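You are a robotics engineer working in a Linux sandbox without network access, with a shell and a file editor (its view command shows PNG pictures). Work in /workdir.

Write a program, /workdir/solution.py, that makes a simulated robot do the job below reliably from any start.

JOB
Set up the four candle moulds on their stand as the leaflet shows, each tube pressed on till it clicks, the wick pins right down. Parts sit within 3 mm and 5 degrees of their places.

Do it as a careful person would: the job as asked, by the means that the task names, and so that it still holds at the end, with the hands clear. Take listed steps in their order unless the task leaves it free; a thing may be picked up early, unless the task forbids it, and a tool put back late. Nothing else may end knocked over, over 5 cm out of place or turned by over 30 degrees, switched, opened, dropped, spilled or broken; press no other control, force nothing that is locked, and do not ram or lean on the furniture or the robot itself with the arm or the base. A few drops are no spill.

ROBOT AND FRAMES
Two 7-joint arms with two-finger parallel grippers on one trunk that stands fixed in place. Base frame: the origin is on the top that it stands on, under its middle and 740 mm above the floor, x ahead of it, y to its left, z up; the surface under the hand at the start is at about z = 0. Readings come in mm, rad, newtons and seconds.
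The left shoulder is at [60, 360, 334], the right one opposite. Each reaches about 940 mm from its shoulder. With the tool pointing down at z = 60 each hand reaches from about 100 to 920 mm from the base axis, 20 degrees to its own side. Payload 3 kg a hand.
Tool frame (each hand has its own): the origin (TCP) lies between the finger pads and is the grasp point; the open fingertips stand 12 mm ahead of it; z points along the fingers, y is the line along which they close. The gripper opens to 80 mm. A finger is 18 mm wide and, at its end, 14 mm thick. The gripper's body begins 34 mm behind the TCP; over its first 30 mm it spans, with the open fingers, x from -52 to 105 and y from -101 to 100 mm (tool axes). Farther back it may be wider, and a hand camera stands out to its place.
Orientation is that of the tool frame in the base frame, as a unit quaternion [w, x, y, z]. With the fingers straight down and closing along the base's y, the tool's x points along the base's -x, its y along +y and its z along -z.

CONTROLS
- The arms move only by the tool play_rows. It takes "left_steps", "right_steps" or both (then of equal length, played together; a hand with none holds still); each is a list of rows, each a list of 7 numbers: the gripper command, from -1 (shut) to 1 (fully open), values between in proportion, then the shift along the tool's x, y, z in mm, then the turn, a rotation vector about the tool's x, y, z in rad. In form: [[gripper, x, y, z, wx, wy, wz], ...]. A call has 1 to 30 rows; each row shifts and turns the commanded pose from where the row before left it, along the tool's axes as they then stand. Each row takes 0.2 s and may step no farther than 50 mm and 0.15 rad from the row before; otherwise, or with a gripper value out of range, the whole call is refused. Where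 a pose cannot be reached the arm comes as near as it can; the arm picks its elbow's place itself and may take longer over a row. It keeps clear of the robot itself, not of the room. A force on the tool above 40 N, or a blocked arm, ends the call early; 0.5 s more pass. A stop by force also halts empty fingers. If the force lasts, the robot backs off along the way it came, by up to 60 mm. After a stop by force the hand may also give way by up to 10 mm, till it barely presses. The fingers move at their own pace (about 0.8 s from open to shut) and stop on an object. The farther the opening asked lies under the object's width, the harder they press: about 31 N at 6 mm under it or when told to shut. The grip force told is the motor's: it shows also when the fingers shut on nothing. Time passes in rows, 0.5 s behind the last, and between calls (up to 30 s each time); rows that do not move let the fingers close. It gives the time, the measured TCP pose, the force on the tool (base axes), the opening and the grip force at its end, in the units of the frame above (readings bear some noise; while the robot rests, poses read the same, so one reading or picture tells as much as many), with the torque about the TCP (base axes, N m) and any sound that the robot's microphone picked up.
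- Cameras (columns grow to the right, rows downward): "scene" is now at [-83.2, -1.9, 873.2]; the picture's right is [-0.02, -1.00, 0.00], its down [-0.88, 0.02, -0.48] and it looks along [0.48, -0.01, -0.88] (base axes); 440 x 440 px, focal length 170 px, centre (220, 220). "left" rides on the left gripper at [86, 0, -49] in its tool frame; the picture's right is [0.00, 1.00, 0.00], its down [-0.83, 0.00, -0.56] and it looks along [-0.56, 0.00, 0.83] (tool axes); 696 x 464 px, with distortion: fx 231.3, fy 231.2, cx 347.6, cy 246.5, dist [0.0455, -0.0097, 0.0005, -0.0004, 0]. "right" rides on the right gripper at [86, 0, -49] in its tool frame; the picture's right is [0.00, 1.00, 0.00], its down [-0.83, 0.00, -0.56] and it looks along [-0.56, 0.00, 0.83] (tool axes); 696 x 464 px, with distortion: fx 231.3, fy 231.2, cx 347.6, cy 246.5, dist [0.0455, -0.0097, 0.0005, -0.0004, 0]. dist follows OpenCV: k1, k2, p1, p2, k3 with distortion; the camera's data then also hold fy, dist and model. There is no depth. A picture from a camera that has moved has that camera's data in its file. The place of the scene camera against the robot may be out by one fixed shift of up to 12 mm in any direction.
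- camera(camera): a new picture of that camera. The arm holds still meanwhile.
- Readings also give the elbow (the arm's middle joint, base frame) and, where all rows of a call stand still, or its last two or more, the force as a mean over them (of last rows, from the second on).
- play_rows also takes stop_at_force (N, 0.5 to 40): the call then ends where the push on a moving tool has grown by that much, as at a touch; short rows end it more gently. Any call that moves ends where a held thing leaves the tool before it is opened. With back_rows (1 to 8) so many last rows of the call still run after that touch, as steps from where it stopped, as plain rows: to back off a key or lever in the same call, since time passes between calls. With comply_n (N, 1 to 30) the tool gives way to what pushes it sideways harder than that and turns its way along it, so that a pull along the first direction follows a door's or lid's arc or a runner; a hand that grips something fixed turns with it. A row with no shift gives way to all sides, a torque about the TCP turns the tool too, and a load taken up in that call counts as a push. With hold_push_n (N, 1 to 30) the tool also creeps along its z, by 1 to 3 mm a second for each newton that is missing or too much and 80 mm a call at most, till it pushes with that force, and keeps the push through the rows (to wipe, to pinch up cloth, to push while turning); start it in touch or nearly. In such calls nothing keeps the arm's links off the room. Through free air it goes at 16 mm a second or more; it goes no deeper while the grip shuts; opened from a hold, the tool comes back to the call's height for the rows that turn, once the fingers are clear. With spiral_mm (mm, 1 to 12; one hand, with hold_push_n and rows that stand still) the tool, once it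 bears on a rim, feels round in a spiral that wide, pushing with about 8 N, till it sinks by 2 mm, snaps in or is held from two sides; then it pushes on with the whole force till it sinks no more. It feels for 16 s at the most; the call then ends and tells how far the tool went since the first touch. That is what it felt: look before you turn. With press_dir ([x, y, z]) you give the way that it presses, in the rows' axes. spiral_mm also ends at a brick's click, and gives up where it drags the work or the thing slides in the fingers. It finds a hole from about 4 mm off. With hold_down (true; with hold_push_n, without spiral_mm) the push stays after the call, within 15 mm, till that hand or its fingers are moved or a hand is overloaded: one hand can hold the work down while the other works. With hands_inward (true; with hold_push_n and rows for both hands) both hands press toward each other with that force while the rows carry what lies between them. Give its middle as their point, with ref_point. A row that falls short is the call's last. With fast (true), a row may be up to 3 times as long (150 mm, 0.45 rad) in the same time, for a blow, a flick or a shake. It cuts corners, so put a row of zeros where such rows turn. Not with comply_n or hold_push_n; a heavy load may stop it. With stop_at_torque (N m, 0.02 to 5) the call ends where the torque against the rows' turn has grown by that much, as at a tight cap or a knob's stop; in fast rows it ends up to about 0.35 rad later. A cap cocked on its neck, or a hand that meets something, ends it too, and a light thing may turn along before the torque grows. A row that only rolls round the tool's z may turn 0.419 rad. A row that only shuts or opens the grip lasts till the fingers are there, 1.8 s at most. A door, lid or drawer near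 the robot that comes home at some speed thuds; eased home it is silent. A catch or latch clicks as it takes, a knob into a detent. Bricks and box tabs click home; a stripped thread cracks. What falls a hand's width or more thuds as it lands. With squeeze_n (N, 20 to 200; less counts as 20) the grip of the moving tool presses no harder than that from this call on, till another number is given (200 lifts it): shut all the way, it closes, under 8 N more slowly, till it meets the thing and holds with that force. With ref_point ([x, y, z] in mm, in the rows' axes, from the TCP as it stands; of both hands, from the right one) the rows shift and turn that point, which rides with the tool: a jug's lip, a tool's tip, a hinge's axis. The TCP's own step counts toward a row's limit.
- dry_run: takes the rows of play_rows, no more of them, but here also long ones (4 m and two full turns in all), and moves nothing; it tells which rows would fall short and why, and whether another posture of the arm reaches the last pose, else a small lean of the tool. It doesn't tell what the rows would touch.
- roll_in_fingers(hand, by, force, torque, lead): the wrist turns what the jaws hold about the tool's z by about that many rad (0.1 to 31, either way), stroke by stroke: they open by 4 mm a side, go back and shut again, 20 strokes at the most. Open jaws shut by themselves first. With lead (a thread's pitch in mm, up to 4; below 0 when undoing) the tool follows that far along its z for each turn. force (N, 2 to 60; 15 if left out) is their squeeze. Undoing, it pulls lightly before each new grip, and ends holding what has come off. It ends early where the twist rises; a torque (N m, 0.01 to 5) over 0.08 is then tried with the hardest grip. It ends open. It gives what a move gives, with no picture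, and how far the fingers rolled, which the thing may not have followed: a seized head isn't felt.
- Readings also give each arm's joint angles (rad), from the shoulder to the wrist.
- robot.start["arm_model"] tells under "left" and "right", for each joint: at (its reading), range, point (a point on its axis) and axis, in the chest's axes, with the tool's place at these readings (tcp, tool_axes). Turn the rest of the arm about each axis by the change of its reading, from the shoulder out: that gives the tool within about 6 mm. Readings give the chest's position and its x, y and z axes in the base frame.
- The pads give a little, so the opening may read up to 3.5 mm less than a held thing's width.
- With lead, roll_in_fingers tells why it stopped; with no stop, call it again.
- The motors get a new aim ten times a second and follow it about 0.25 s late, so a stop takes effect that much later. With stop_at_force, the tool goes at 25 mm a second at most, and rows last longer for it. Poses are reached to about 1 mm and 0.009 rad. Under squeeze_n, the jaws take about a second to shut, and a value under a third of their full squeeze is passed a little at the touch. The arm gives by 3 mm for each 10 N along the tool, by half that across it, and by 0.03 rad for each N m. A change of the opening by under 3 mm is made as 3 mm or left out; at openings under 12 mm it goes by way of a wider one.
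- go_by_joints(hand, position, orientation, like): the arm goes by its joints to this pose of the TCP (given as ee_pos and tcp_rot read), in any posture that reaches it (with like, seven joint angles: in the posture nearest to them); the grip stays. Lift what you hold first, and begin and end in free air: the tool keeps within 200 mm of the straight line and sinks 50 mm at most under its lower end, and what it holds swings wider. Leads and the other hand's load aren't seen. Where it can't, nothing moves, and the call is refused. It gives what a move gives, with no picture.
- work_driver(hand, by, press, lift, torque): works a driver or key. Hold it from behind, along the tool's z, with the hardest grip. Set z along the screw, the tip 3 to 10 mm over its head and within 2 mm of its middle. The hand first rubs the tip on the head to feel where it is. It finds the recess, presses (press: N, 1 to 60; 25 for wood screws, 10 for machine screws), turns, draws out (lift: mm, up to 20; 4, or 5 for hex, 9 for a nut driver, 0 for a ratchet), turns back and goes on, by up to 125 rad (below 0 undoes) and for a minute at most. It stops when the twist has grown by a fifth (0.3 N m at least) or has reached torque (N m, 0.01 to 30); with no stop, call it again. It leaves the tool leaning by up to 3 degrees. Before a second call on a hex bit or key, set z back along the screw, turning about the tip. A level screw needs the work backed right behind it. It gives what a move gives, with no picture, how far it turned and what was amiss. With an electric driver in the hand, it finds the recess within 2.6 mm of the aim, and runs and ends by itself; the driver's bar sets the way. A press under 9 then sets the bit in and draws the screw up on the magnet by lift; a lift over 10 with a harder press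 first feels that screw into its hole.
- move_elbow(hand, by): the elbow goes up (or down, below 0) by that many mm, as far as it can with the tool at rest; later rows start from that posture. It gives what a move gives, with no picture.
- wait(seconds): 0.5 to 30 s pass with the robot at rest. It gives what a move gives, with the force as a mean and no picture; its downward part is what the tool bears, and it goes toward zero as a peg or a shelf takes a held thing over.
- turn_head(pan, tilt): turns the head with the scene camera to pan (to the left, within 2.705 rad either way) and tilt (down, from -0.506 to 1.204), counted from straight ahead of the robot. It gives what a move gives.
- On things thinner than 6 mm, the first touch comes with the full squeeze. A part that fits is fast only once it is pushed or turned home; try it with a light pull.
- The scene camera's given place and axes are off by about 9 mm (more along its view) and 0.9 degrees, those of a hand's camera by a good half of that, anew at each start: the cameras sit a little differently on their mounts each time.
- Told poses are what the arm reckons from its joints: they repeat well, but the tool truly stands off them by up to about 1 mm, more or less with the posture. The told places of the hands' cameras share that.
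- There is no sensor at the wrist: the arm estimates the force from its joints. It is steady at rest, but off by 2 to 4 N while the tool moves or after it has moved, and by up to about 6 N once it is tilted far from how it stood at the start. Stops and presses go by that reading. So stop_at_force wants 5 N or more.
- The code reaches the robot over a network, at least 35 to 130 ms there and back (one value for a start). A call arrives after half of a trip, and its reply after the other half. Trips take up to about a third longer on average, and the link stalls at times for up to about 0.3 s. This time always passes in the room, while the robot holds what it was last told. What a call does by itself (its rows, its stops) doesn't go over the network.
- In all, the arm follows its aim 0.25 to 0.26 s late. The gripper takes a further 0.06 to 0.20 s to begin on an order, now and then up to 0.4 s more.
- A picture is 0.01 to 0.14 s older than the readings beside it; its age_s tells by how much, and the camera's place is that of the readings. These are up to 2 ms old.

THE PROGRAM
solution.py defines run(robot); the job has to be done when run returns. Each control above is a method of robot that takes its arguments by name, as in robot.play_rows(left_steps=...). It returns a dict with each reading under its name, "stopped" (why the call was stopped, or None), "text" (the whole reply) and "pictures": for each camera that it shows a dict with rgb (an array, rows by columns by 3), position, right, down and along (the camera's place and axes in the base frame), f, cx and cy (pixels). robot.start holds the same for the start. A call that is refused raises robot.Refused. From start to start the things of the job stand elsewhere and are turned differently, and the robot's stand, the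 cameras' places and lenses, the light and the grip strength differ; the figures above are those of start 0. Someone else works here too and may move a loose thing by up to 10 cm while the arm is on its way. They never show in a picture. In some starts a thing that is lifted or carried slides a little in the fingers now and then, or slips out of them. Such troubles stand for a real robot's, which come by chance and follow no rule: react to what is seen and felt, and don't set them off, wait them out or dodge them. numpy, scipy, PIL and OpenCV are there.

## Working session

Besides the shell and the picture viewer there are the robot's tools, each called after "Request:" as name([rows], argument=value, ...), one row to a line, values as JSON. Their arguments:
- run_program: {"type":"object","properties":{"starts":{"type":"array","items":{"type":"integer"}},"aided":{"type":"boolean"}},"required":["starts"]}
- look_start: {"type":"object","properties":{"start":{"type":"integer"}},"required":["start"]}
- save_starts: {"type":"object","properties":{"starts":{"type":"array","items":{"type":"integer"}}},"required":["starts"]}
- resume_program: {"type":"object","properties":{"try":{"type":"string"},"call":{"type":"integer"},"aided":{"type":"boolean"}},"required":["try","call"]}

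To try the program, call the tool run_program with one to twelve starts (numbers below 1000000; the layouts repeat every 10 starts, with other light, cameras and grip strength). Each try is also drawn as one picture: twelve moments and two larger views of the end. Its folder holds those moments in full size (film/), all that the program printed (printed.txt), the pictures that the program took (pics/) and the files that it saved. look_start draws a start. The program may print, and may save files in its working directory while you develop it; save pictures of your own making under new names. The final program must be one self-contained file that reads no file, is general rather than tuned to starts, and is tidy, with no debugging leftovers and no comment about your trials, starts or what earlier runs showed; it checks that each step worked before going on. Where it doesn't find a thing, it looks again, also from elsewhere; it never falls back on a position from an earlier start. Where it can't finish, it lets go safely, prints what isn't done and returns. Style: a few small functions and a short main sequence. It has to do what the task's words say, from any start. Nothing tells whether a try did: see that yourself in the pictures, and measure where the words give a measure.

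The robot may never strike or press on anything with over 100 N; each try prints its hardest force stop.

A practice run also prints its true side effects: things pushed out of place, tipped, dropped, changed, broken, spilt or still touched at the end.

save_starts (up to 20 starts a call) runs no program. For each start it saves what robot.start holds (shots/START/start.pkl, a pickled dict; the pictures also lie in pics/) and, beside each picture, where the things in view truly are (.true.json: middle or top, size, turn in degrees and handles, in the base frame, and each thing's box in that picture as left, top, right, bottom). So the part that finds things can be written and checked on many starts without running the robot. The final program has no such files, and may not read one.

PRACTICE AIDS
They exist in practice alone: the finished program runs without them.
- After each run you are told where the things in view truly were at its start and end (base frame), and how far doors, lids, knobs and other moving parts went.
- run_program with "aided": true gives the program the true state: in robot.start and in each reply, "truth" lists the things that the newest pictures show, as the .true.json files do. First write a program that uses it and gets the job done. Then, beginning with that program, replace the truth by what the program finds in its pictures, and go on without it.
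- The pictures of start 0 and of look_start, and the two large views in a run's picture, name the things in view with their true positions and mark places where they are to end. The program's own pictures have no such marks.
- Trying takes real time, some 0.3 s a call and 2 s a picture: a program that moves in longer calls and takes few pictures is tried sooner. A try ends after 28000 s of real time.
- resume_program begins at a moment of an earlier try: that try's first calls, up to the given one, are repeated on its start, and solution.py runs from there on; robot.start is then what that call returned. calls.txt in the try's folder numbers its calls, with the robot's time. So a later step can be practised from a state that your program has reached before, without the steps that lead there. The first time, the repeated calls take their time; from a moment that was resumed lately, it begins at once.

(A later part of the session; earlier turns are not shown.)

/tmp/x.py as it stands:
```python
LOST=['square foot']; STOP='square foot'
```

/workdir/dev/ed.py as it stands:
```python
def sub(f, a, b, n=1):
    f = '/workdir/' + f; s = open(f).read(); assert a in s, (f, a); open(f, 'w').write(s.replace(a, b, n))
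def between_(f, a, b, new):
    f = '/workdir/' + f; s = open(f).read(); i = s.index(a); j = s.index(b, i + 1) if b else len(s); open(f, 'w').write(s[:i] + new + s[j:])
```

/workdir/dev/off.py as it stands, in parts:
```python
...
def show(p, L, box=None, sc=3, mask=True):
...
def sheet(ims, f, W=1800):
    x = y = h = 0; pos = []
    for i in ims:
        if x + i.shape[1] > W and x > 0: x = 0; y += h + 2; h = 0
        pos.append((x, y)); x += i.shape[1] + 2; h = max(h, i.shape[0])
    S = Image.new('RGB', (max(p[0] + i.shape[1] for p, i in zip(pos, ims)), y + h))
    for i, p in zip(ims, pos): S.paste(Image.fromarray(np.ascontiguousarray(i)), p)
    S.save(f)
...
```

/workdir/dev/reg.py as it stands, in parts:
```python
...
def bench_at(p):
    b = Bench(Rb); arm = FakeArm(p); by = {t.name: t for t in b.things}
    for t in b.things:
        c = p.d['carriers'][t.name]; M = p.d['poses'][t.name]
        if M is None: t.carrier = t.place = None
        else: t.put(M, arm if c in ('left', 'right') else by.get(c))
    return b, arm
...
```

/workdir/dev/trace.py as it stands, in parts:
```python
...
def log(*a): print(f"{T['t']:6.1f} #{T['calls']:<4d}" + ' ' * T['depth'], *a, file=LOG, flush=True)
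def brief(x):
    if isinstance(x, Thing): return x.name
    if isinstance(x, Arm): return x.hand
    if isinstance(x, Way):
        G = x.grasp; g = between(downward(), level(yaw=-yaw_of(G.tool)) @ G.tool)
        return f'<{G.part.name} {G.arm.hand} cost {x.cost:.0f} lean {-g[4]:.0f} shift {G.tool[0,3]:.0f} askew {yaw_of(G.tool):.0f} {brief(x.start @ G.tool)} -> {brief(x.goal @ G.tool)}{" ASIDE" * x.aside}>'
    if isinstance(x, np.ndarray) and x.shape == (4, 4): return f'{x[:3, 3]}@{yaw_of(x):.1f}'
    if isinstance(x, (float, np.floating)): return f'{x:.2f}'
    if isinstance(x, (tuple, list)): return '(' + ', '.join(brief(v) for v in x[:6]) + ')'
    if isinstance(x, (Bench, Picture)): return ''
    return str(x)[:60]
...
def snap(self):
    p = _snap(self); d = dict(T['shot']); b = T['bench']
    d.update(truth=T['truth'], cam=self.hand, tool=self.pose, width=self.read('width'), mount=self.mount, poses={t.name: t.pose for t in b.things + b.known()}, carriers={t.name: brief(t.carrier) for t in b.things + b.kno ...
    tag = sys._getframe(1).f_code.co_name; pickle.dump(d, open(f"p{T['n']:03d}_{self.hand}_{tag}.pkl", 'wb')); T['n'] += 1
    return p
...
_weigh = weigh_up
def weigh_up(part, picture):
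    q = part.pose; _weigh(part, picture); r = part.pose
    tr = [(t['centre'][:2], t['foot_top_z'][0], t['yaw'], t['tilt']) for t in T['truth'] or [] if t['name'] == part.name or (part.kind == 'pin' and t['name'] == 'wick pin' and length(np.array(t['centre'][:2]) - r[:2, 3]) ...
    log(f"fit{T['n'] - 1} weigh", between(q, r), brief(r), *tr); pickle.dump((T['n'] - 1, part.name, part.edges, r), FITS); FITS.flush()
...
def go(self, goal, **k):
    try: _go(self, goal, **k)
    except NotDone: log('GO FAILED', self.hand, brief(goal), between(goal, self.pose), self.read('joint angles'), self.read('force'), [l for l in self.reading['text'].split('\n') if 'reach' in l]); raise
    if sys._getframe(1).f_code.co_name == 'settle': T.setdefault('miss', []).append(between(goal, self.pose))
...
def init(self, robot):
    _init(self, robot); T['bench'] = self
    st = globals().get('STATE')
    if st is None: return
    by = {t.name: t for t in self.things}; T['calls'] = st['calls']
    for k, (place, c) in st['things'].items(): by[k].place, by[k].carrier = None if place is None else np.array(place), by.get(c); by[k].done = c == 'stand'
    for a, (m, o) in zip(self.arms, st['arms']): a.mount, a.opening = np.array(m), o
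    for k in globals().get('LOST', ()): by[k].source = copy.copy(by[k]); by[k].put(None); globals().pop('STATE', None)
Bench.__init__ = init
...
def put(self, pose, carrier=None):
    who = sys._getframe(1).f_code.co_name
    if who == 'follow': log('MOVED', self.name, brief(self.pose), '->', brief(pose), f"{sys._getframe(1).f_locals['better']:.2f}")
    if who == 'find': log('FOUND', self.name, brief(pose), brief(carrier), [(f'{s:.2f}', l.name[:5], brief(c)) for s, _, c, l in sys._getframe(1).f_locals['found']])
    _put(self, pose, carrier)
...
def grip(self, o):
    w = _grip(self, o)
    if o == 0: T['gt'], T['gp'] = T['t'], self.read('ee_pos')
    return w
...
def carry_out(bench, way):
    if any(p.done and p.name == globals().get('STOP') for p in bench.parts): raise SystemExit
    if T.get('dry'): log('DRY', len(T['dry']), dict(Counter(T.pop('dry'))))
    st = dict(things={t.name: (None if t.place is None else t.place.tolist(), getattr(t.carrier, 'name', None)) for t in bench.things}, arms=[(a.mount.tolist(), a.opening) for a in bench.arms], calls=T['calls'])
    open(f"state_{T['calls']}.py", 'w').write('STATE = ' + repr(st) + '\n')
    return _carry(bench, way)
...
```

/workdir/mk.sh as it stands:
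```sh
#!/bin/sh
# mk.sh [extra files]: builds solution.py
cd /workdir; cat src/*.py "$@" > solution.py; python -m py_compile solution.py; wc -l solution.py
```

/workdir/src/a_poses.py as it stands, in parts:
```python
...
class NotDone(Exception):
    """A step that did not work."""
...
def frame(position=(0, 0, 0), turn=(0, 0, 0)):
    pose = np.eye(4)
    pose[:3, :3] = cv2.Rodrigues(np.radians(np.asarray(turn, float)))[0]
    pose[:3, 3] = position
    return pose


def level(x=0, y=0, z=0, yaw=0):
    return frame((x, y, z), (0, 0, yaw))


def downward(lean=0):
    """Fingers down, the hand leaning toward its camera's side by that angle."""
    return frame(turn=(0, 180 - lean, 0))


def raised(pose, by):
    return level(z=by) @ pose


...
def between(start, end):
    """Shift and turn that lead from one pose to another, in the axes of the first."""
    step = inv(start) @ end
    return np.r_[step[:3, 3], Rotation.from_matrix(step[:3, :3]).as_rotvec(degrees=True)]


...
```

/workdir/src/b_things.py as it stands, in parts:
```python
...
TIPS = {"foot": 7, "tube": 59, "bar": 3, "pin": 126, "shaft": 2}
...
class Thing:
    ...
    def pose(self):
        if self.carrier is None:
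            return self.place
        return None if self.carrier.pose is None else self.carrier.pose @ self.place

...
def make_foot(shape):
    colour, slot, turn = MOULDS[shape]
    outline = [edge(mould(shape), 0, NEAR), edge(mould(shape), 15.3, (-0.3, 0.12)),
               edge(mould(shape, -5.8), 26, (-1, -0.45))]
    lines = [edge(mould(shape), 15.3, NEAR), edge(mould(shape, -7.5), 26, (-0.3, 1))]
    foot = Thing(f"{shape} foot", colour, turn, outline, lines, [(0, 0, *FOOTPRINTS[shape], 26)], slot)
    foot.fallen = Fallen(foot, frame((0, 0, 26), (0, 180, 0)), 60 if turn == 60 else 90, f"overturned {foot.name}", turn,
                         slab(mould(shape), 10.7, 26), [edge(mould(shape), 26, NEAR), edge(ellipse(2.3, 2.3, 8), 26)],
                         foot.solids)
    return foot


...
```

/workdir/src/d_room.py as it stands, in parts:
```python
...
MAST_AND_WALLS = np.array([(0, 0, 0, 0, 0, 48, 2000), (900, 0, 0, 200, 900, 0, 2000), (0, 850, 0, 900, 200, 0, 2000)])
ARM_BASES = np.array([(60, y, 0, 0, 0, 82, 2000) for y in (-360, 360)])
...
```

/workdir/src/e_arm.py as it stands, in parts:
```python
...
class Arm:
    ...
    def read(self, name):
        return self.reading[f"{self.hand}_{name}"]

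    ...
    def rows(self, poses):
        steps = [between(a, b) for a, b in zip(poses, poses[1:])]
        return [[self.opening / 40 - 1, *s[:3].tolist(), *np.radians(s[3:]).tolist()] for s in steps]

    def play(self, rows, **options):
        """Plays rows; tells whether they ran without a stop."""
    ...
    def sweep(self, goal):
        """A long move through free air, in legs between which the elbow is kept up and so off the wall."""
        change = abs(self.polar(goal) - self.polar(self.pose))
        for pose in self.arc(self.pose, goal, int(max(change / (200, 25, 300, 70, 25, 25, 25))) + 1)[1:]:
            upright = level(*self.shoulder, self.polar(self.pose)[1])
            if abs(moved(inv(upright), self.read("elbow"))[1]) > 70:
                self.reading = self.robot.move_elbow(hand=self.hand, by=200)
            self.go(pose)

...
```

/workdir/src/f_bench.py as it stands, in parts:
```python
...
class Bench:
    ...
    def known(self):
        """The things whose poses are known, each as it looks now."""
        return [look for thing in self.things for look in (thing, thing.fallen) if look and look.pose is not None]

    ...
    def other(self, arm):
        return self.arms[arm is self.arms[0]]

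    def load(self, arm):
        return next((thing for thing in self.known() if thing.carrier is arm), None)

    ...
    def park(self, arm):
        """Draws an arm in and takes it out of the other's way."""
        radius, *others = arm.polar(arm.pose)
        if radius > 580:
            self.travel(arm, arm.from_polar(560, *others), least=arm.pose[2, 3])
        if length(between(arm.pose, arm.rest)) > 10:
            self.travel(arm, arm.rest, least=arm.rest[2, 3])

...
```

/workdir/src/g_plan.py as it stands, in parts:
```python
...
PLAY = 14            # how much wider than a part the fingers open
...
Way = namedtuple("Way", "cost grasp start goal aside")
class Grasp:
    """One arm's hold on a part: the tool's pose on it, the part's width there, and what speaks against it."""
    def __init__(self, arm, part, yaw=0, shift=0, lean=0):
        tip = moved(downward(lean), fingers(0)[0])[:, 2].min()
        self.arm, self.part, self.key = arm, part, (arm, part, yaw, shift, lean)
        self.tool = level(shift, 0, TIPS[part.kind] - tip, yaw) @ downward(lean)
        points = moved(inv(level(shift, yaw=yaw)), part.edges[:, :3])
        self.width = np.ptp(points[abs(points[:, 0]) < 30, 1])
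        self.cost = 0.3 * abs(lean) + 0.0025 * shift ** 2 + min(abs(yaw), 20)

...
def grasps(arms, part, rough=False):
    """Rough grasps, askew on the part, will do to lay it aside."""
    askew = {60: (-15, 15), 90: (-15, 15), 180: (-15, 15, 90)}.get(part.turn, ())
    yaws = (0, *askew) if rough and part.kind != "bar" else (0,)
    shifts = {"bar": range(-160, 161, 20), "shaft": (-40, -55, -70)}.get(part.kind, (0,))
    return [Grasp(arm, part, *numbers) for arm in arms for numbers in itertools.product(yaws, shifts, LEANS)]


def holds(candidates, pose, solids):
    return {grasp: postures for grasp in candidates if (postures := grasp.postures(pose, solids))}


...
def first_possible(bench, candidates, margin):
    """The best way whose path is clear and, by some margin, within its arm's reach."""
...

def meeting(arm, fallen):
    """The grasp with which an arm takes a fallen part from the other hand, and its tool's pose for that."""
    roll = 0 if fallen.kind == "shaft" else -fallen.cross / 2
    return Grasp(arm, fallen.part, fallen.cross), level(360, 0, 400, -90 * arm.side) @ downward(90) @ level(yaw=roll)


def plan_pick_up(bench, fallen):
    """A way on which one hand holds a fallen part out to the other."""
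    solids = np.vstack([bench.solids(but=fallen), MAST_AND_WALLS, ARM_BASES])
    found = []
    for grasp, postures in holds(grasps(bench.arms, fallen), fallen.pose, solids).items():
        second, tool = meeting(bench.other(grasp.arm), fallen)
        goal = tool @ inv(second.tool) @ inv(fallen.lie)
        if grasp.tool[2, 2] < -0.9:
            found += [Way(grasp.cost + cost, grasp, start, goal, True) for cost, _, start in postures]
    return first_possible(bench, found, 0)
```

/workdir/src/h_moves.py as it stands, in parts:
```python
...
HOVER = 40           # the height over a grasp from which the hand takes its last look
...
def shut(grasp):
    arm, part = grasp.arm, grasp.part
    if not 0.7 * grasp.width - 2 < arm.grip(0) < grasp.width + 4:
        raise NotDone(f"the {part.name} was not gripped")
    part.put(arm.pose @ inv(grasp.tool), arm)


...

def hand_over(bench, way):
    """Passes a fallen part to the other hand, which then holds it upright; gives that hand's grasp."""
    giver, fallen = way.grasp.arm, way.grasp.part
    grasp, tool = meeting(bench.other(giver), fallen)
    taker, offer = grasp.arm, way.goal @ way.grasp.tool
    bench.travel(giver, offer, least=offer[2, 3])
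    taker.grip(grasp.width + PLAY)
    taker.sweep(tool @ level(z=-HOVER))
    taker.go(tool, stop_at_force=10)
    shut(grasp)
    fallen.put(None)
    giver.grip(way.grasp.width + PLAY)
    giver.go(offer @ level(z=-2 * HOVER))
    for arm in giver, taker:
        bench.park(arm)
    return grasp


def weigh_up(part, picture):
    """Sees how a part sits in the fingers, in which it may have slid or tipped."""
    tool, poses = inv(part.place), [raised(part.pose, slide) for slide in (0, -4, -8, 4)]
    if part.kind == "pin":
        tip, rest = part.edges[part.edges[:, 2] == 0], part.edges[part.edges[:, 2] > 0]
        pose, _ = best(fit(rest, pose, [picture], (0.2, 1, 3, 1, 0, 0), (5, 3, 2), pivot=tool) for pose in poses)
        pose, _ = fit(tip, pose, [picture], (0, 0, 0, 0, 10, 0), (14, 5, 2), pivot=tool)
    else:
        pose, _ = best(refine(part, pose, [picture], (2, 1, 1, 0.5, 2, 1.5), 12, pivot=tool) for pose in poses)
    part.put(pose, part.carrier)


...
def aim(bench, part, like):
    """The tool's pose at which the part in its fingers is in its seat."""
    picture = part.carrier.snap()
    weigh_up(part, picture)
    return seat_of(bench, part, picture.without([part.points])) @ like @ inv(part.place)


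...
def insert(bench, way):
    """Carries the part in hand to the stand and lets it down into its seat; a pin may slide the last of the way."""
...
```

```bash
cd /workdir && python - <<'E'
import sys; sys.path.insert(0,'dev')
from ed import *
sub('src/b_things.py','frame((0, 0, 26), (0, 180, 0))','frame((0, 0, 26), (180, 0, 0))')
sub('src/g_plan.py','self.arm, self.part, self.key = arm, part, (arm, part, yaw, shift, lean)','self.arm, self.part, self.yaw, self.lean = arm, part, yaw, lean\n        self.key = arm, part, yaw, shift, lean')
between_('src/g_plan.py','def plan_pick_up(',None,'''def plan_pick_up(bench, fallen):
    """A way on which one hand holds a fallen part out to the other; gripped askew, it turns straight."""
    solids = np.vstack([bench.solids(but=fallen), MAST_AND_WALLS, ARM_BASES])
    candidates = [grasp for grasp in grasps(bench.arms, fallen, rough=True) if grasp.yaw < 90 and grasp.lean <= 20]
    found = []
    for grasp, postures in holds(candidates, fallen.pose, solids).items():
        second, tool = meeting(bench.other(grasp.arm), fallen)
        goal = tool @ inv(second.tool) @ inv(fallen.lie) @ level(yaw=-grasp.yaw)
        found += [Way(grasp.cost + cost, grasp, start, goal, True) for cost, _, start in postures]
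    return first_possible(bench, found, 0)


''')
sub('dev/trace.py',"    st = dict(things=","    open(f\"fallen_{T['calls']}.py\", 'w').write('FALLEN = ' + repr({t.name: t.fallen.pose.tolist() for t in bench.parts if t.fallen and t.fallen.pose is not None}) + '\\n') if any(isinstance(t, Fallen) for t in bench.known()) else 0\n    st = dict(things=")
sub('dev/trace.py',"    for k in globals().get('LOST', ())","    for k, v in globals().get('FALLEN', {}).items(): by[k].fallen.put(np.array(v)); by[k].source = copy.copy(by[k].fallen)\n    for k in globals().get('LOST', ())")
E
ls runs/021_start100/state*; grep -n "RAISED" runs/021_start100/log.txt | head -2 | cut -c1-150; grep -n "seated =>" runs/021_start100/log.txt | cut -c1-100
echo "FALLEN={'square foot': level(285.9,268.8,0,99.7).tolist()}; STOP='square foot'; STATE['things']['oval foot']=(level(108,0,11).tolist(),'stand'); STATE['calls']=235" > /tmp/x.py; ./mk.sh dev/trace.py runs/021_start100/state_211.py /tmp/x.py
```

```text
runs/021_start100/state_177.py
runs/021_start100/state_187.py
runs/021_start100/state_211.py
27: 294.6 #209    seated => True
43: 323.6 #235    seated => True
1303 solution.py
```

Request:
resume_program(try="021_start100", call=235, aided=true)

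```text
start 100: the program ran to its end; ended at 433 s after 83 calls; force stops 0; side effects: none; picture: runs/022_start100/film.png
truly, at the start (base frame, mm): candle mould stand middle [322.0, 34.0, 70.0], turned -88.0 degrees; round foot middle [466.0, 178.0, 13.0], turned -63.0 degrees; square foot middle [297.0, 291.0, 13.0], turned -84.0 degrees; hexagonal foot middle [345.0, 366.0, 13.0], turned -77.0 degrees; oval foot middle [412.0, 369.0, 13.0], turned -86.0 degrees; wick bar middle [203.0, 129.0, 7.0], turned -95.0 degrees; wick pin middle [564.0, 365.0, 77.0], turned -122.0 degrees; wick pin middle [543.0, 331.0, 77.0], turned -122.0 degrees; wick pin middle [522.0, 296.0, 77.0], turned -122.0 degrees; wick pin middle [501.0, 262.0, 77.0], turned -122.0 degrees; round tube middle [192.0, -282.0, 40.0], turned -105.0 degrees; square tube middle [365.0, -338.0, 40.0], turned -111.0 degrees; hexagonal tube middle [227.0, -177.0, 40.0], turned -87.0 degrees; oval tube middle [246.0, -287.0, 40.0], turned -84.0 degrees; leaflet middle [552.0, -106.0, 133.0], turned -89.0 degrees; pin block middle [531.0, 313.0, 25.0], turned -122.0 degrees
truly, at the end (base frame, mm): candle mould stand middle [322.0, 34.0, 70.0], turned -88.0 degrees; round foot middle [318.0, 141.0, 24.0], turned 145.0 degrees; square foot middle [320.0, 69.0, 24.0], turned -178.0 degrees; hexagonal foot middle [323.0, -2.0, 24.0], turned -148.0 degrees; oval foot middle [412.0, 369.0, 13.0], turned -86.0 degrees; wick bar middle [203.0, 129.0, 7.0], turned -95.0 degrees; round tube middle [192.0, -282.0, 40.0], turned -105.0 degrees; square tube middle [365.0, -338.0, 40.0], turned -111.0 degrees; hexagonal tube middle [227.0, -177.0, 40.0], turned -87.0 degrees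; oval tube middle [246.0, -287.0, 40.0], turned -84.0 degrees; hexagonal candle middle [660.0, -430.0, 41.0], turned -90.0 degrees; leaflet middle [552.0, -106.0, 133.0], turned -89.0 degrees; square candle middle [660.0, -510.0, 41.0], turned -70.0 degrees; pin block middle [531.0, 313.0, 25.0], turned -122.0 degrees
```

```bash
cd /workdir && cut -c1-190 runs/022_start100/log.txt; grep -n "" runs/021_start100/calls.txt | sed -n '1p;230,250p' | cut -c1-60 | tr '\n' ';'
```

```text
 314.7 #240  carry_out  <overturned square foot right cost 31 lean -0 shift 0 askew -15 [285.9 268.8  19. ]@84.7 -> [360. -12. 400.]@90.0 ASIDE>
 317.1 #241   grip right 65.99 => 66.00
 328.6 #249   fit0 match overturned square foot [ 1.  -1.4  0.4  0.   0.  -0.3] agree 0.83 [287.1 270.    0.4]@99.4
 330.7 #251   fit1 match overturned square foot [-0.6  0.3  0.   0.   0.   0.4] agree 0.90 [286.9 269.4   0. ]@99.8
 335.8 #254   grip right 0 => 44.10
 337.7 #255   hand_over  <overturned square foot right cost 31 lean -0 shift 0 askew -15 [285.9 268.8  19. ]@84.7 -> [360. -12. 400.]@90.0 ASIDE>
 350.1 #263    grip left 58.00 => 57.20
 360.6 #270    grip left 0 => 43.60
 362.8 #271    grip right 65.99 => 65.70
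 383.0 #287   hand_over => <<run_path>.Grasp object at 0x7ff1e954ba40>
 383.0 #289   deliver  <square foot left cost 37 lean -0 shift 0 askew 90 [410.3 489.4 400.3]@-0.1 -> [320.5  69.4  29.8]@-87.6>
 389.2 #294    fit2 weigh [-2.4  2.5 -0.2 -0.4  0.2  0.6] [324.5  68.1 108.5]@-177.1 ([322.0, 70.0], 109.0, -177.0, 0)
 389.2 #294    fit2 locate_stand stand [-0.5 -0.  -0.2 -0.   0.   0.1] agree 0.98 [321.9  33.9  -0.2]@-87.6 ([322.0, 34.0, 70.0], -88.0, 0, 0.0)
 390.6 #296    fit3 weigh [-0.1 -0.1  0.6  0.7 -0.1  0.3] [320.4  70.1  27.9]@-177.2 ([318.0, 72.0], 28.0, -178.0, 1)
 390.6 #296    fit3 locate_stand stand [ 0.5  0.3 -0.1 -0.1  0.1 -0.1] agree 0.79 [322.2  33.4  -0.1]@-87.7 ([322.0, 34.0, 70.0], -88.0, 0, 0.0)
 393.3 #298     ~ [318.8, 71.3, 32.3] [2.1, 1.7, -0.9] 43.6 stopped in row 5 (left hand): touch
 393.3 #298    lower => 2.70
 399.1 #299    ~ [319.9, 69.5, 29.1] [1.1, 0.9, -2.0] 43.6 the left tool went since the first touch: [0.4, -1.1, -2.4] stopped in row 1 (left hand): it sank and bears again, or is held from 
 400.1 #300     ~ [320.0, 69.5, 29.1] [-0.1, 2.1, 0.6] 43.6 stopped in row 2 (left hand): touch
 400.1 #300    lower => -0.50
 401.1 #301    grip left 58.00 => 57.60
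 402.9 #303     fit4 locate_stand stand [-0.5 -0.7 -0.5 -0.   0.  -0. ] agree 0.91 [321.5  33.9  -0.5]@-87.7 ([322.0, 34.0, 70.0], -88.0, 0, 0.0)
 402.9 #303     fit4 seated square foot [ 0.5 -0.1  0.5  0.1  0.4 -0.4] agree 1.00 [320.   69.4  11. ]@-88.1 ([320.0, 69.0, 24.0], -178.0, 0, 11.0)
 402.9 #303    seated => True
 407.8 #307  untwist right
 432.7 #318  END 19.064599856 elbow y 567.9
1:1 1.0 s play_rows;230:230 303.3 s play_rows;231:231 303.4 s camera;232:232 304.8 s play_rows;233:233 306.9 s play_rows;234:234 308.6 s play_rows;235:235 309.8 s play_rows;236:236 311.0 s play_rows;237:237 312.6 s play_rows;238:238 314.7 s play_rows;239:239 316.1 s play_rows;240:240 316.1 s camera;241:241 317.9 s play_rows;242:242 317.9 s camera;243:243 319.0 s play_rows;244:244 320.7 s play_rows;245:245 321.9 s play_rows;246:246 323.6 s play_rows;247:247 323.7 s camera;248:248 324.9 s play_rows;249:249 326.6 s play_rows;250:250 328.4 s play_rows;
```

View /workdir/runs/022_start100/film.png

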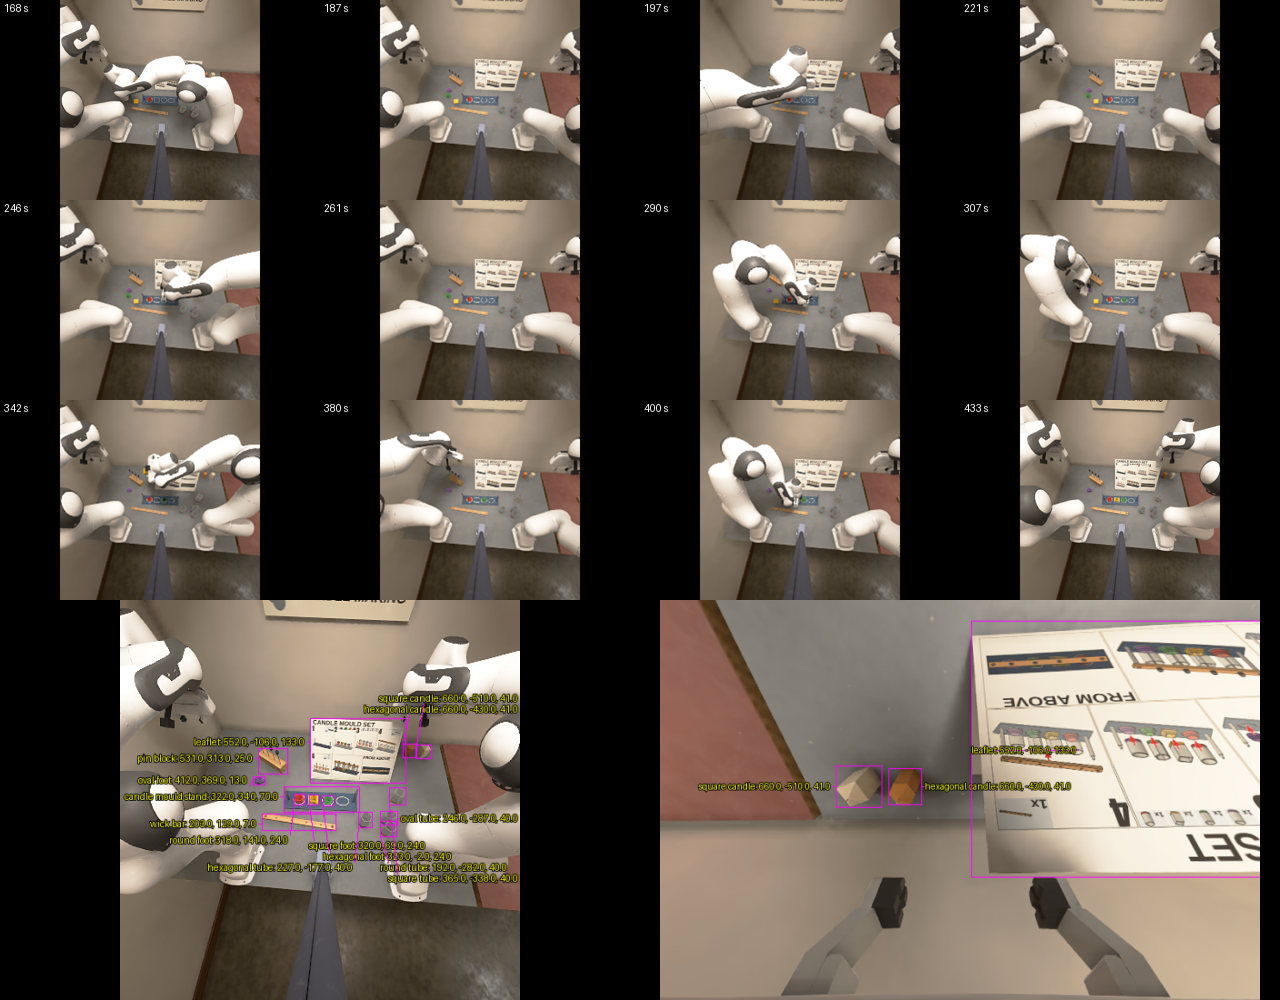

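```bash
cd /workdir && awk '$1>=255 && $1<=290' runs/022_start100/elbow.txt | sed 's/play_rows/p/; s/move_elbow/E/; s/, / /g' | cut -c1-130; python - <<'E'
import pickle
s=pickle.load(open('/workdir/shots/0/start.pkl','rb'))
print([j['range'] for j in s['arm_model']['left']['joints']] if isinstance(s['arm_model']['left'],dict) and 'joints' in s['arm_model']['left'] else s['arm_model']['left'])
E
```

```text
255 p right [287.0 269.8 39.3] [214.1 -118.9 490.9] [0.901 0.827 0.358 1.689 -0.412 0.698 -0.01]
256 p right [286.9 268.5 241.8] [178.9 -178.0 577.9] [0.812 0.494 0.483 1.681 -0.258 1.028 -0.101]
257 p right [393.1 216.7 246.1] [190.1 -237.0 607.0] [0.527 0.346 0.525 2.039 -0.218 0.415 -0.489]
258 p right [439.2 151.0 279.3] [230.2 -320.0 610.0] [-0.211 0.41 1.141 2.323 -0.009 -0.087 -1.086]
259 E right [438.6 151.7 278.9] [187.1 -282.9 624.9] [0.065 0.284 0.99 2.208 1.084 0.012 -1.99]
260 p right [424.6 76.0 335.6] [188.0 -404.9 631.1] [-0.956 0.429 1.859 2.351 1.916 0.269 -3.159]
261 E right [424.7 76.5 335.5] [113.1 -344.8 656.1] [-1.639 0.143 2.456 2.393 1.941 0.548 -2.986]
262 p right [360.1 -11.7 399.6] [92.1 -509.9 621.8] [-1.742 0.644 2.374 2.719 1.819 0.761 -3.286]
263 p left [409.4 489.0 399.8] [-45.1 335.0 642.1] [-0.281 -0.59 -0.061 2.463 -0.031 1.265 -0.325]
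264 p left [476.2 371.6 364.7] [-43.1 366.0 644.0] [-0.014 -0.576 -0.094 2.634 0.318 0.824 -0.522]
265 p left [484.7 231.6 358.3] [-18.8 420.2 645.2] [0.447 -0.552 -0.243 2.71 0.901 0.559 -0.949]
266 p left [438.1 114.0 375.7] [8.9 454.8 641.9] [0.791 -0.56 -0.375 2.714 1.487 0.656 -1.415]
267 E left [438.1 114.2 375.5] [-9.1 415.8 648.2] [0.536 -0.524 -0.159 2.71 1.546 0.782 -1.421]
268 p left [359.9 40.1 400.1] [3.9 429.0 648.0] [0.682 -0.52 -0.215 2.787 1.834 1.136 -1.58]
269 p left [359.9 -0.2 399.3] [24.0 409.1 655.1] [0.733 -0.438 -0.15 2.723 1.946 1.096 -1.616]
270 p left [359.0 -0.4 399.9] [23.1 410.0 655.0] [0.733 -0.44 -0.15 2.726 1.951 1.1 -1.62]
271 p right [361.8 -12.3 398.4] [93.1 -508.9 623.1] [-1.74 0.641 2.365 2.717 1.815 0.764 -3.286]
272 p right [358.6 -91.1 401.4] [38.1 -567.9 584.0] [-1.962 0.859 2.353 2.85 1.491 0.777 -3.093]
273 E right [358.6 -91.6 401.0] [-12.9 -472.9 632.0] [-2.4 0.646 2.712 2.85 1.632 1.115 -3.096]
274 p right [358.6 -91.5 401.1] [-11.1 -478.0 630.0] [-2.374 0.653 2.69 2.848 1.625 1.101 -3.098]
275 E right [358.5 -91.4 402.0] [-19.2 -457.9 634.9] [-2.482 0.627 2.784 2.848 1.649 1.166 -3.091]
276 p right [478.9 -173.1 375.2] [25.1 -503.1 625.0] [-2.14 0.654 2.522 2.707 1.548 0.34 -2.779]
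277 E right [478.5 -172.3 375.1] [1.1 -450.0 642.1] [-2.436 0.562 2.768 2.707 1.627 0.513 -2.775]
278 p right [526.1 -308.1 359.6] [-6.2 -427.1 647.3] [-2.656 0.52 2.793 2.731 0.728 0.222 -1.662]
279 E right [526.3 -308.4 359.5] [-6.2 -427.1 647.3] [-2.653 0.52 2.789 2.733 0.731 0.218 -1.667]
280 p right [489.0 -431.6 364.8] [-48.9 -430.0 634.0] [-2.859 0.621 2.676 2.653 -0.286 0.675 -0.515]
281 E right [489.4 -430.9 365.1] [-48.1 -429.9 634.1] [-2.859 0.62 2.679 2.653 -0.284 0.675 -0.517]
282 p right [409.3 -489.7 400.3] [-70.0 -460.0 617.1] [-2.768 0.723 2.559 2.442 -0.382 1.353 0.002]
283 p left [360.2 0.0 399.0] [23.9 408.9 654.9] [0.731 -0.438 -0.152 2.724 1.953 1.1 -1.621]
284 p left [444.2 83.1 374.2] [10.1 404.1 654.1] [0.576 -0.456 -0.115 2.66 1.644 0.733 -1.459]
285 p left [494.2 213.3 357.9] [-8.8 388.1 652.0] [0.311 -0.485 -0.073 2.66 1.014 0.599 -0.991]
286 p left [482.2 361.4 363.9] [-37.1 350.0 645.9] [-0.094 -0.557 0.01 2.623 0.393 0.822 -0.55]
287 p left [410.3 489.4 400.3] [-39.2 323.0 642.7] [-0.358 -0.586 0.003 2.461 0.002 1.267 -0.36]
290 p left [410.1 489.5 400.2] [-39.2 323.0 642.7] [-0.358 -0.585 0.003 2.459 0.002 1.269 -0.358]
{'at': [-0.0754, -0.52831, 0.01361, 2.5213, 0.00716, 1.14878, -0.06685], 'range': [[-2.86234, 2.86234], [-1.72788, 1.72788], [-2.86234, 2.86234], [0.10472, 3.03687], [-2.86234, 2.86234], [-0.57596, 3.12414], [-3.64774, 2.07694]], 'point': [[60.0, 360.0, 0.0], [60.0, 360.0, 0.0], [-98.8, 348.0, 273.0], [-27.7, 352.3, 314.5], [355.6, 377.3, 232.4], [355.6, 377.3, 232.4], [443.3, 383.2, 125.4]], 'axis': [[0.0, 0.0, -1.0], [-0.0754, 0.9972, 0.0], [0.5026, 0.038, -0.8637], [-0.0637, 0.9979, 0.0068], [-0.9101, -0.0609, 0.4098], [-0.0666, 0.9978, 0.0003], [0.0004, -0.0003, 1.0]], 'slides': [False, False, False, False, False, False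, False], 'tcp': [443.3, 383.2, 25.4], 'tool_axes': [[-1.0, 0.0001, 0.0004], [0.0001, 1.0, 0.0003], [-0.0004, 0.0003, -1.0]]}
```

```bash
cd /workdir && python - <<'E'
import pickle
for k in (0,3):
  s=pickle.load(open(f'/workdir/shots/{k}/start.pkl','rb'))
  for h in ('left','right'): m=s['arm_model'][h]; print(h,m['range'][-1],m['axis'][0],m['axis'][-1],m['at'], m['tool_axes'])
E
cat runs/020_start10[1-4]/elbow.txt | python -c "
import sys,re,numpy as np
J={'left':[],'right':[]}
for l in sys.stdin:
    v=re.findall(r'\[(.*?)\]',l); J[l.split()[2]].append(eval(v[2]))
for h in J: a=np.array(J[h]); print(h,a.min(0),a.max(0))"
```

```text
left [-3.64774, 2.07694] [0.0, 0.0, -1.0] [0.0004, -0.0003, 1.0] [-0.0754, -0.52831, 0.01361, 2.5213, 0.00716, 1.14878, -0.06685] [[-1.0, 0.0001, 0.0004], [0.0001, 1.0, 0.0003], [-0.0004, 0.0003, -1.0]]
right [-3.64774, 2.07694] [0.0, 0.0, 1.0] [-0.0001, -0.0001, -1.0] [0.40457, 0.45274, 0.07627, 1.42768, -0.03491, 1.26275, 0.48363] [[-1.0, -0.0001, 0.0001], [-0.0001, 1.0, -0.0001], [-0.0001, -0.0001, -1.0]]
left [-3.64774, 2.07694] [0.0, 0.0, -1.0] [-0.0001, -0.0001, 1.0] [-0.23981, -0.44593, -0.01763, 2.4658, -0.00855, 1.12172, -0.25203] [[-1.0, 0.0, -0.0001], [0.0, 1.0, 0.0001], [0.0001, 0.0001, -1.0]]
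right [-3.64774, 2.07694] [0.0, 0.0, 1.0] [0.0004, 0.0001, -1.0] [0.48031, 0.33074, 0.09146, 1.64131, -0.03229, 1.17059, 0.57893] [[-1.0, -0.0005, -0.0004], [-0.0005, 1.0, 0.0001], [0.0004, 0.0001, -1.0]]
left [-0.752 -0.709 -0.929  1.253 -1.915 -0.183 -3.252] [1.847 0.981 1.524 3.012 1.686 1.506 2.079]
right [-0.44  -0.665 -0.489  1.112 -0.827 -0.192 -2.861] [1.25  1.176 0.771 2.925 1.07  1.433 1.707]
```

```bash
cd /workdir && python - <<'E'
import sys; sys.path.insert(0,'dev')
from ed import *
between_('src/g_plan.py','def meeting(',None,'''def plan_pick_up(bench, fallen):
    """A way on which one hand takes a fallen part up to its place of rest."""
    solids = np.vstack([bench.solids(but=fallen), MAST_AND_WALLS, ARM_BASES])
    steep = [grasp for grasp in grasps(bench.arms, fallen, rough=True) if grasp.yaw < 90 and -30 <= grasp.lean <= 20]
    return first_possible(bench, [Way(grasp.cost + cost, grasp, start, grasp.arm.rest @ inv(grasp.tool), True)
                                  for grasp, postures in holds(steep, fallen.pose, solids).items()
                                  for cost, _, start in postures], 0)


''')
between_('src/h_moves.py','def hand_over(','def weigh_up(','''def hand_over(bench, first):
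    """Passes a fallen part, which has turned straight in the first grasp, to the other hand; gives that one's grasp."""
    giver, taker, fallen = first.arm, bench.other(first.arm), first.part
    second = Grasp(taker, fallen.part, fallen.cross)
    roll = 0 if fallen.kind == "shaft" else -fallen.cross / 2
    meeting = level(440, 0, 430, -90 * taker.side) @ downward(90) @ level(yaw=roll)
    offer = meeting @ inv(fallen.lie @ second.tool) @ level(yaw=-first.yaw) @ first.tool
    bench.park(giver)
    giver.sweep(offer)
    taker.grip(second.width + PLAY)
    taker.sweep(meeting @ level(z=-HOVER))
    taker.go(meeting, stop_at_force=10)
    shut(second)
    fallen.put(None)
    giver.grip(first.width + PLAY)
    giver.go(offer @ level(z=-HOVER))
    bench.park(giver)
    bench.park(taker)
    return second


''')
sub('src/z_main.py','hand_over(bench, way)','hand_over(bench, way.grasp)')
sub('dev/trace.py',"    if isinstance(x, Arm): return x.hand\n","    if isinstance(x, Arm): return x.hand\n    if isinstance(x, Grasp): return f'{x.arm.hand} {x.key[2:]}'\n")
E
cat > /tmp/a.py <<'E'
exec(open('/workdir/dev/reg.py').read().split("if __name__")[0])
ims=[]
for f in ('runs/022_start100/p002*','runs/022_start100/p003*'):
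    p=load(glob.glob(f)[0]); b,arm=bench_at(p); t=b.feet[1]; q=t.pose
    ims.append(show(p,[(t.edges,q)],sc=3)); weigh_up(t,p); ims.append(show(p,[(t.edges,t.pose)],sc=3)); print(between(q,t.pose), inv(arm.pose)@q[:,3])
sheet(ims,'v/a.png',1500)
E
python /tmp/a.py
```

```text
[-2.44  2.48 -0.24 -0.36  0.22  0.59] [-0.  0. 19.  1.]
[-0.1  -0.12  0.63  0.68 -0.11  0.28] [-2.48  2.44 19.24  1.  ]
```

View /workdir/v/a.png

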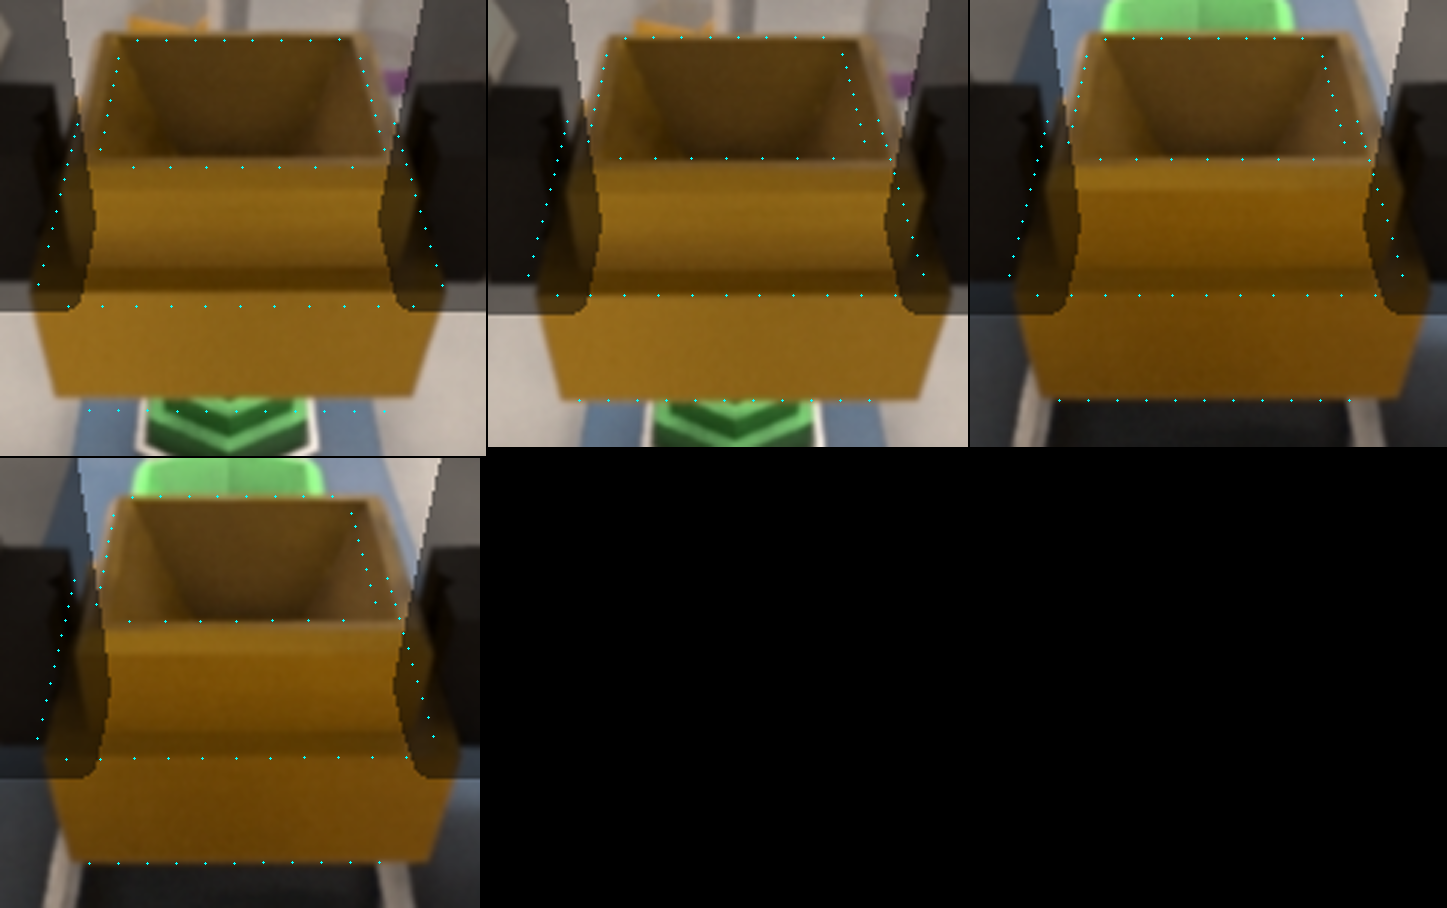

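```bash
cd /workdir && cat > /tmp/a.py <<'E'
exec(open('/workdir/dev/reg.py').read().split("if __name__")[0])
S=defaultdict(list)
for f in sorted(glob.glob('runs/020*/p*aim.pkl')):
    p=load(f); b,arm=bench_at(p); t=b.load(arm)
    if t is None: continue
    weigh_up(t,p); L=t.place; y=(L@np.array([0,0,TIPS[t.kind]+8,1]))[1] if t.kind!='bar' else None
    tool=inv(L); y=tool[1,3] if t.kind=='bar' else y
    S[t.name if t.kind in('foot','tube') else t.kind].append(y)
for k,v in S.items(): print(k,len(v),np.percentile(v,[0,10,50,90,100]))
E
python /tmp/a.py
```

```text
round foot 20 [-1.4  -0.85  0.34  1.49  1.85]
square foot 20 [-2.14 -0.73  0.    0.8   1.36]
hexagonal foot 20 [-0.45 -0.23  0.24  0.72  0.9 ]
oval foot 20 [-1.25 -0.85 -0.01  0.46  0.66]
round tube 16 [-0.55 -0.42  0.08  0.43  0.59]
square tube 46 [-0.5  -0.35 -0.07  0.55  1.2 ]
hexagonal tube 16 [-0.51 -0.44 -0.07  0.63  0.67]
oval tube 14 [-0.94 -0.87 -0.02  1.04  1.63]
bar 14 [-1.42 -1.38 -0.23  0.65  1.21]
pin 86 [-0.77 -0.46 -0.01  0.64  1.48]
```

```bash
cd /workdir && python - <<'E'
import sys; sys.path.insert(0,'dev')
from ed import *
sub('src/h_moves.py','(2, 1, 1, 0.5, 2, 1.5), 12','(2, 0, 1, 0.5, 2, 1.5), 12')
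sub('src/h_moves.py','"""Sees how a part sits in the fingers, in which it may have slid or tipped."""','"""Sees how a part sits in the fingers, which centre it but let it slide and tip."""')
sub('dev/trace.py',"T['calls'] = st['calls']","T['calls'] = globals().get('CALL', st['calls'])")
E
cat > dev/drop.py <<'E'

_take = take
def take(bench, way):
    if not _take(bench, way): return False
    arm, part = way.grasp.arm, way.grasp.part
    if DROPS.get(part.name):
        up, dx, dy, *tilt = DROPS[part.name].pop(0); log('DROP', part.name, up, dx, dy, tilt)
        arm.go(raised(arm.pose, up))
        arm.play(arm.rows([level(dx * t, dy * t) @ arm.pose @ frame(turn=(0, sum(tilt) * t, 0)) for t in np.linspace(0, 1, 13)]))
        arm.grip(80); arm.robot.wait(seconds=3); arm.snap(); arm.grip(0)
        log('TRUTH', [(t['name'], t['centre'], t['yaw'], t['tilt']) for t in T['truth'] or [] if t['tilt'] > 3 or t['name'] == part.name])
        raise NotDone('test drop')
    return True
E
echo "DROPS={\"round mould's pin\": [(100,-60,-40)], \"square mould's pin\": [(60,0,0)], \"hexagonal mould's pin\": [(110,-120,-60)], \"oval mould's pin\": [(110,-20,-30)]}" > /tmp/x.py; ./mk.sh dev/trace.py runs/017_start8/state_403.py dev/drop.py /tmp/x.py
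```

```text
1311 solution.py
```

Request:
resume_program(try="017_start8", call=403, aided=true)

```text
start 8: the program ran to its end; ended at 1291 s after 583 calls; force stops 0; side effects: none; picture: runs/023_start8/film.png
truly, at the start (base frame, mm): candle mould stand middle [294.0, 51.0, 70.0], turned -92.0 degrees; round foot middle [363.0, 297.0, 13.0], turned -97.0 degrees; square foot middle [283.0, 329.0, 13.0], turned -59.0 degrees; hexagonal foot middle [371.0, 418.0, 13.0], turned -85.0 degrees; oval foot middle [197.0, 369.0, 13.0], turned -102.0 degrees; wick bar middle [170.0, 40.0, 7.0], turned -77.0 degrees; wick pin middle [447.0, 410.0, 77.0], turned -55.0 degrees; wick pin middle [470.0, 378.0, 77.0], turned -55.0 degrees; wick pin middle [493.0, 345.0, 77.0], turned -55.0 degrees; wick pin middle [516.0, 312.0, 77.0], turned -55.0 degrees; round tube middle [236.0, -306.0, 40.0], turned -123.0 degrees; square tube middle [348.0, -299.0, 40.0], turned -69.0 degrees; hexagonal tube middle [196.0, -189.0, 40.0], turned -74.0 degrees; oval tube middle [305.0, -175.0, 40.0], turned -87.0 degrees; leaflet middle [573.0, -22.0, 133.0], turned -108.0 degrees; pin block middle [481.0, 360.0, 25.0], turned -55.0 degrees
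truly, at the end (base frame, mm): candle mould stand middle [294.0, 51.0, 70.0], turned -92.0 degrees; round foot middle [298.0, 159.0, 24.0], turned -95.0 degrees; square foot middle [295.0, 88.0, 24.0], turned -92.0 degrees; hexagonal foot middle [293.0, 16.0, 24.0], turned -152.0 degrees; oval foot middle [290.0, -57.0, 24.0], turned 87.0 degrees; wick bar middle [294.0, 51.0, 129.0], turned -92.0 degrees; wick pin middle [290.0, -57.0, 84.0], turned -111.0 degrees; wick pin middle [293.0, 14.0, 84.0], turned 64.0 degrees; wick pin middle [295.0, 87.0, 84.0], turned -18.0 degrees; wick pin middle [355.0, 299.0, 5.0], turned -48.0 degrees; round tube middle [298.0, 159.0, 67.0], turned -169.0 degrees; square tube middle [295.0, 88.0, 67.0], turned -2.0 degrees; hexagonal tube middle [293.0, 16.0, 67.0], turned 28.0 degrees; oval tube middle [290.0, -57.0, 67.0], turned 88.0 degrees; pin block middle [480.0, 360.0, 25.0], turned -55.0 degrees; square candle middle [660.0, -460.0, 41.0], turned -70.0 degrees
Trouble: test drop.
Trouble: test drop.
Trouble: test drop.
Trouble: test drop.
Trouble: there is no way to move the round mould's pin.
Trouble: a part slipped out of the right hand.
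Not set up: round mould's pin.
```

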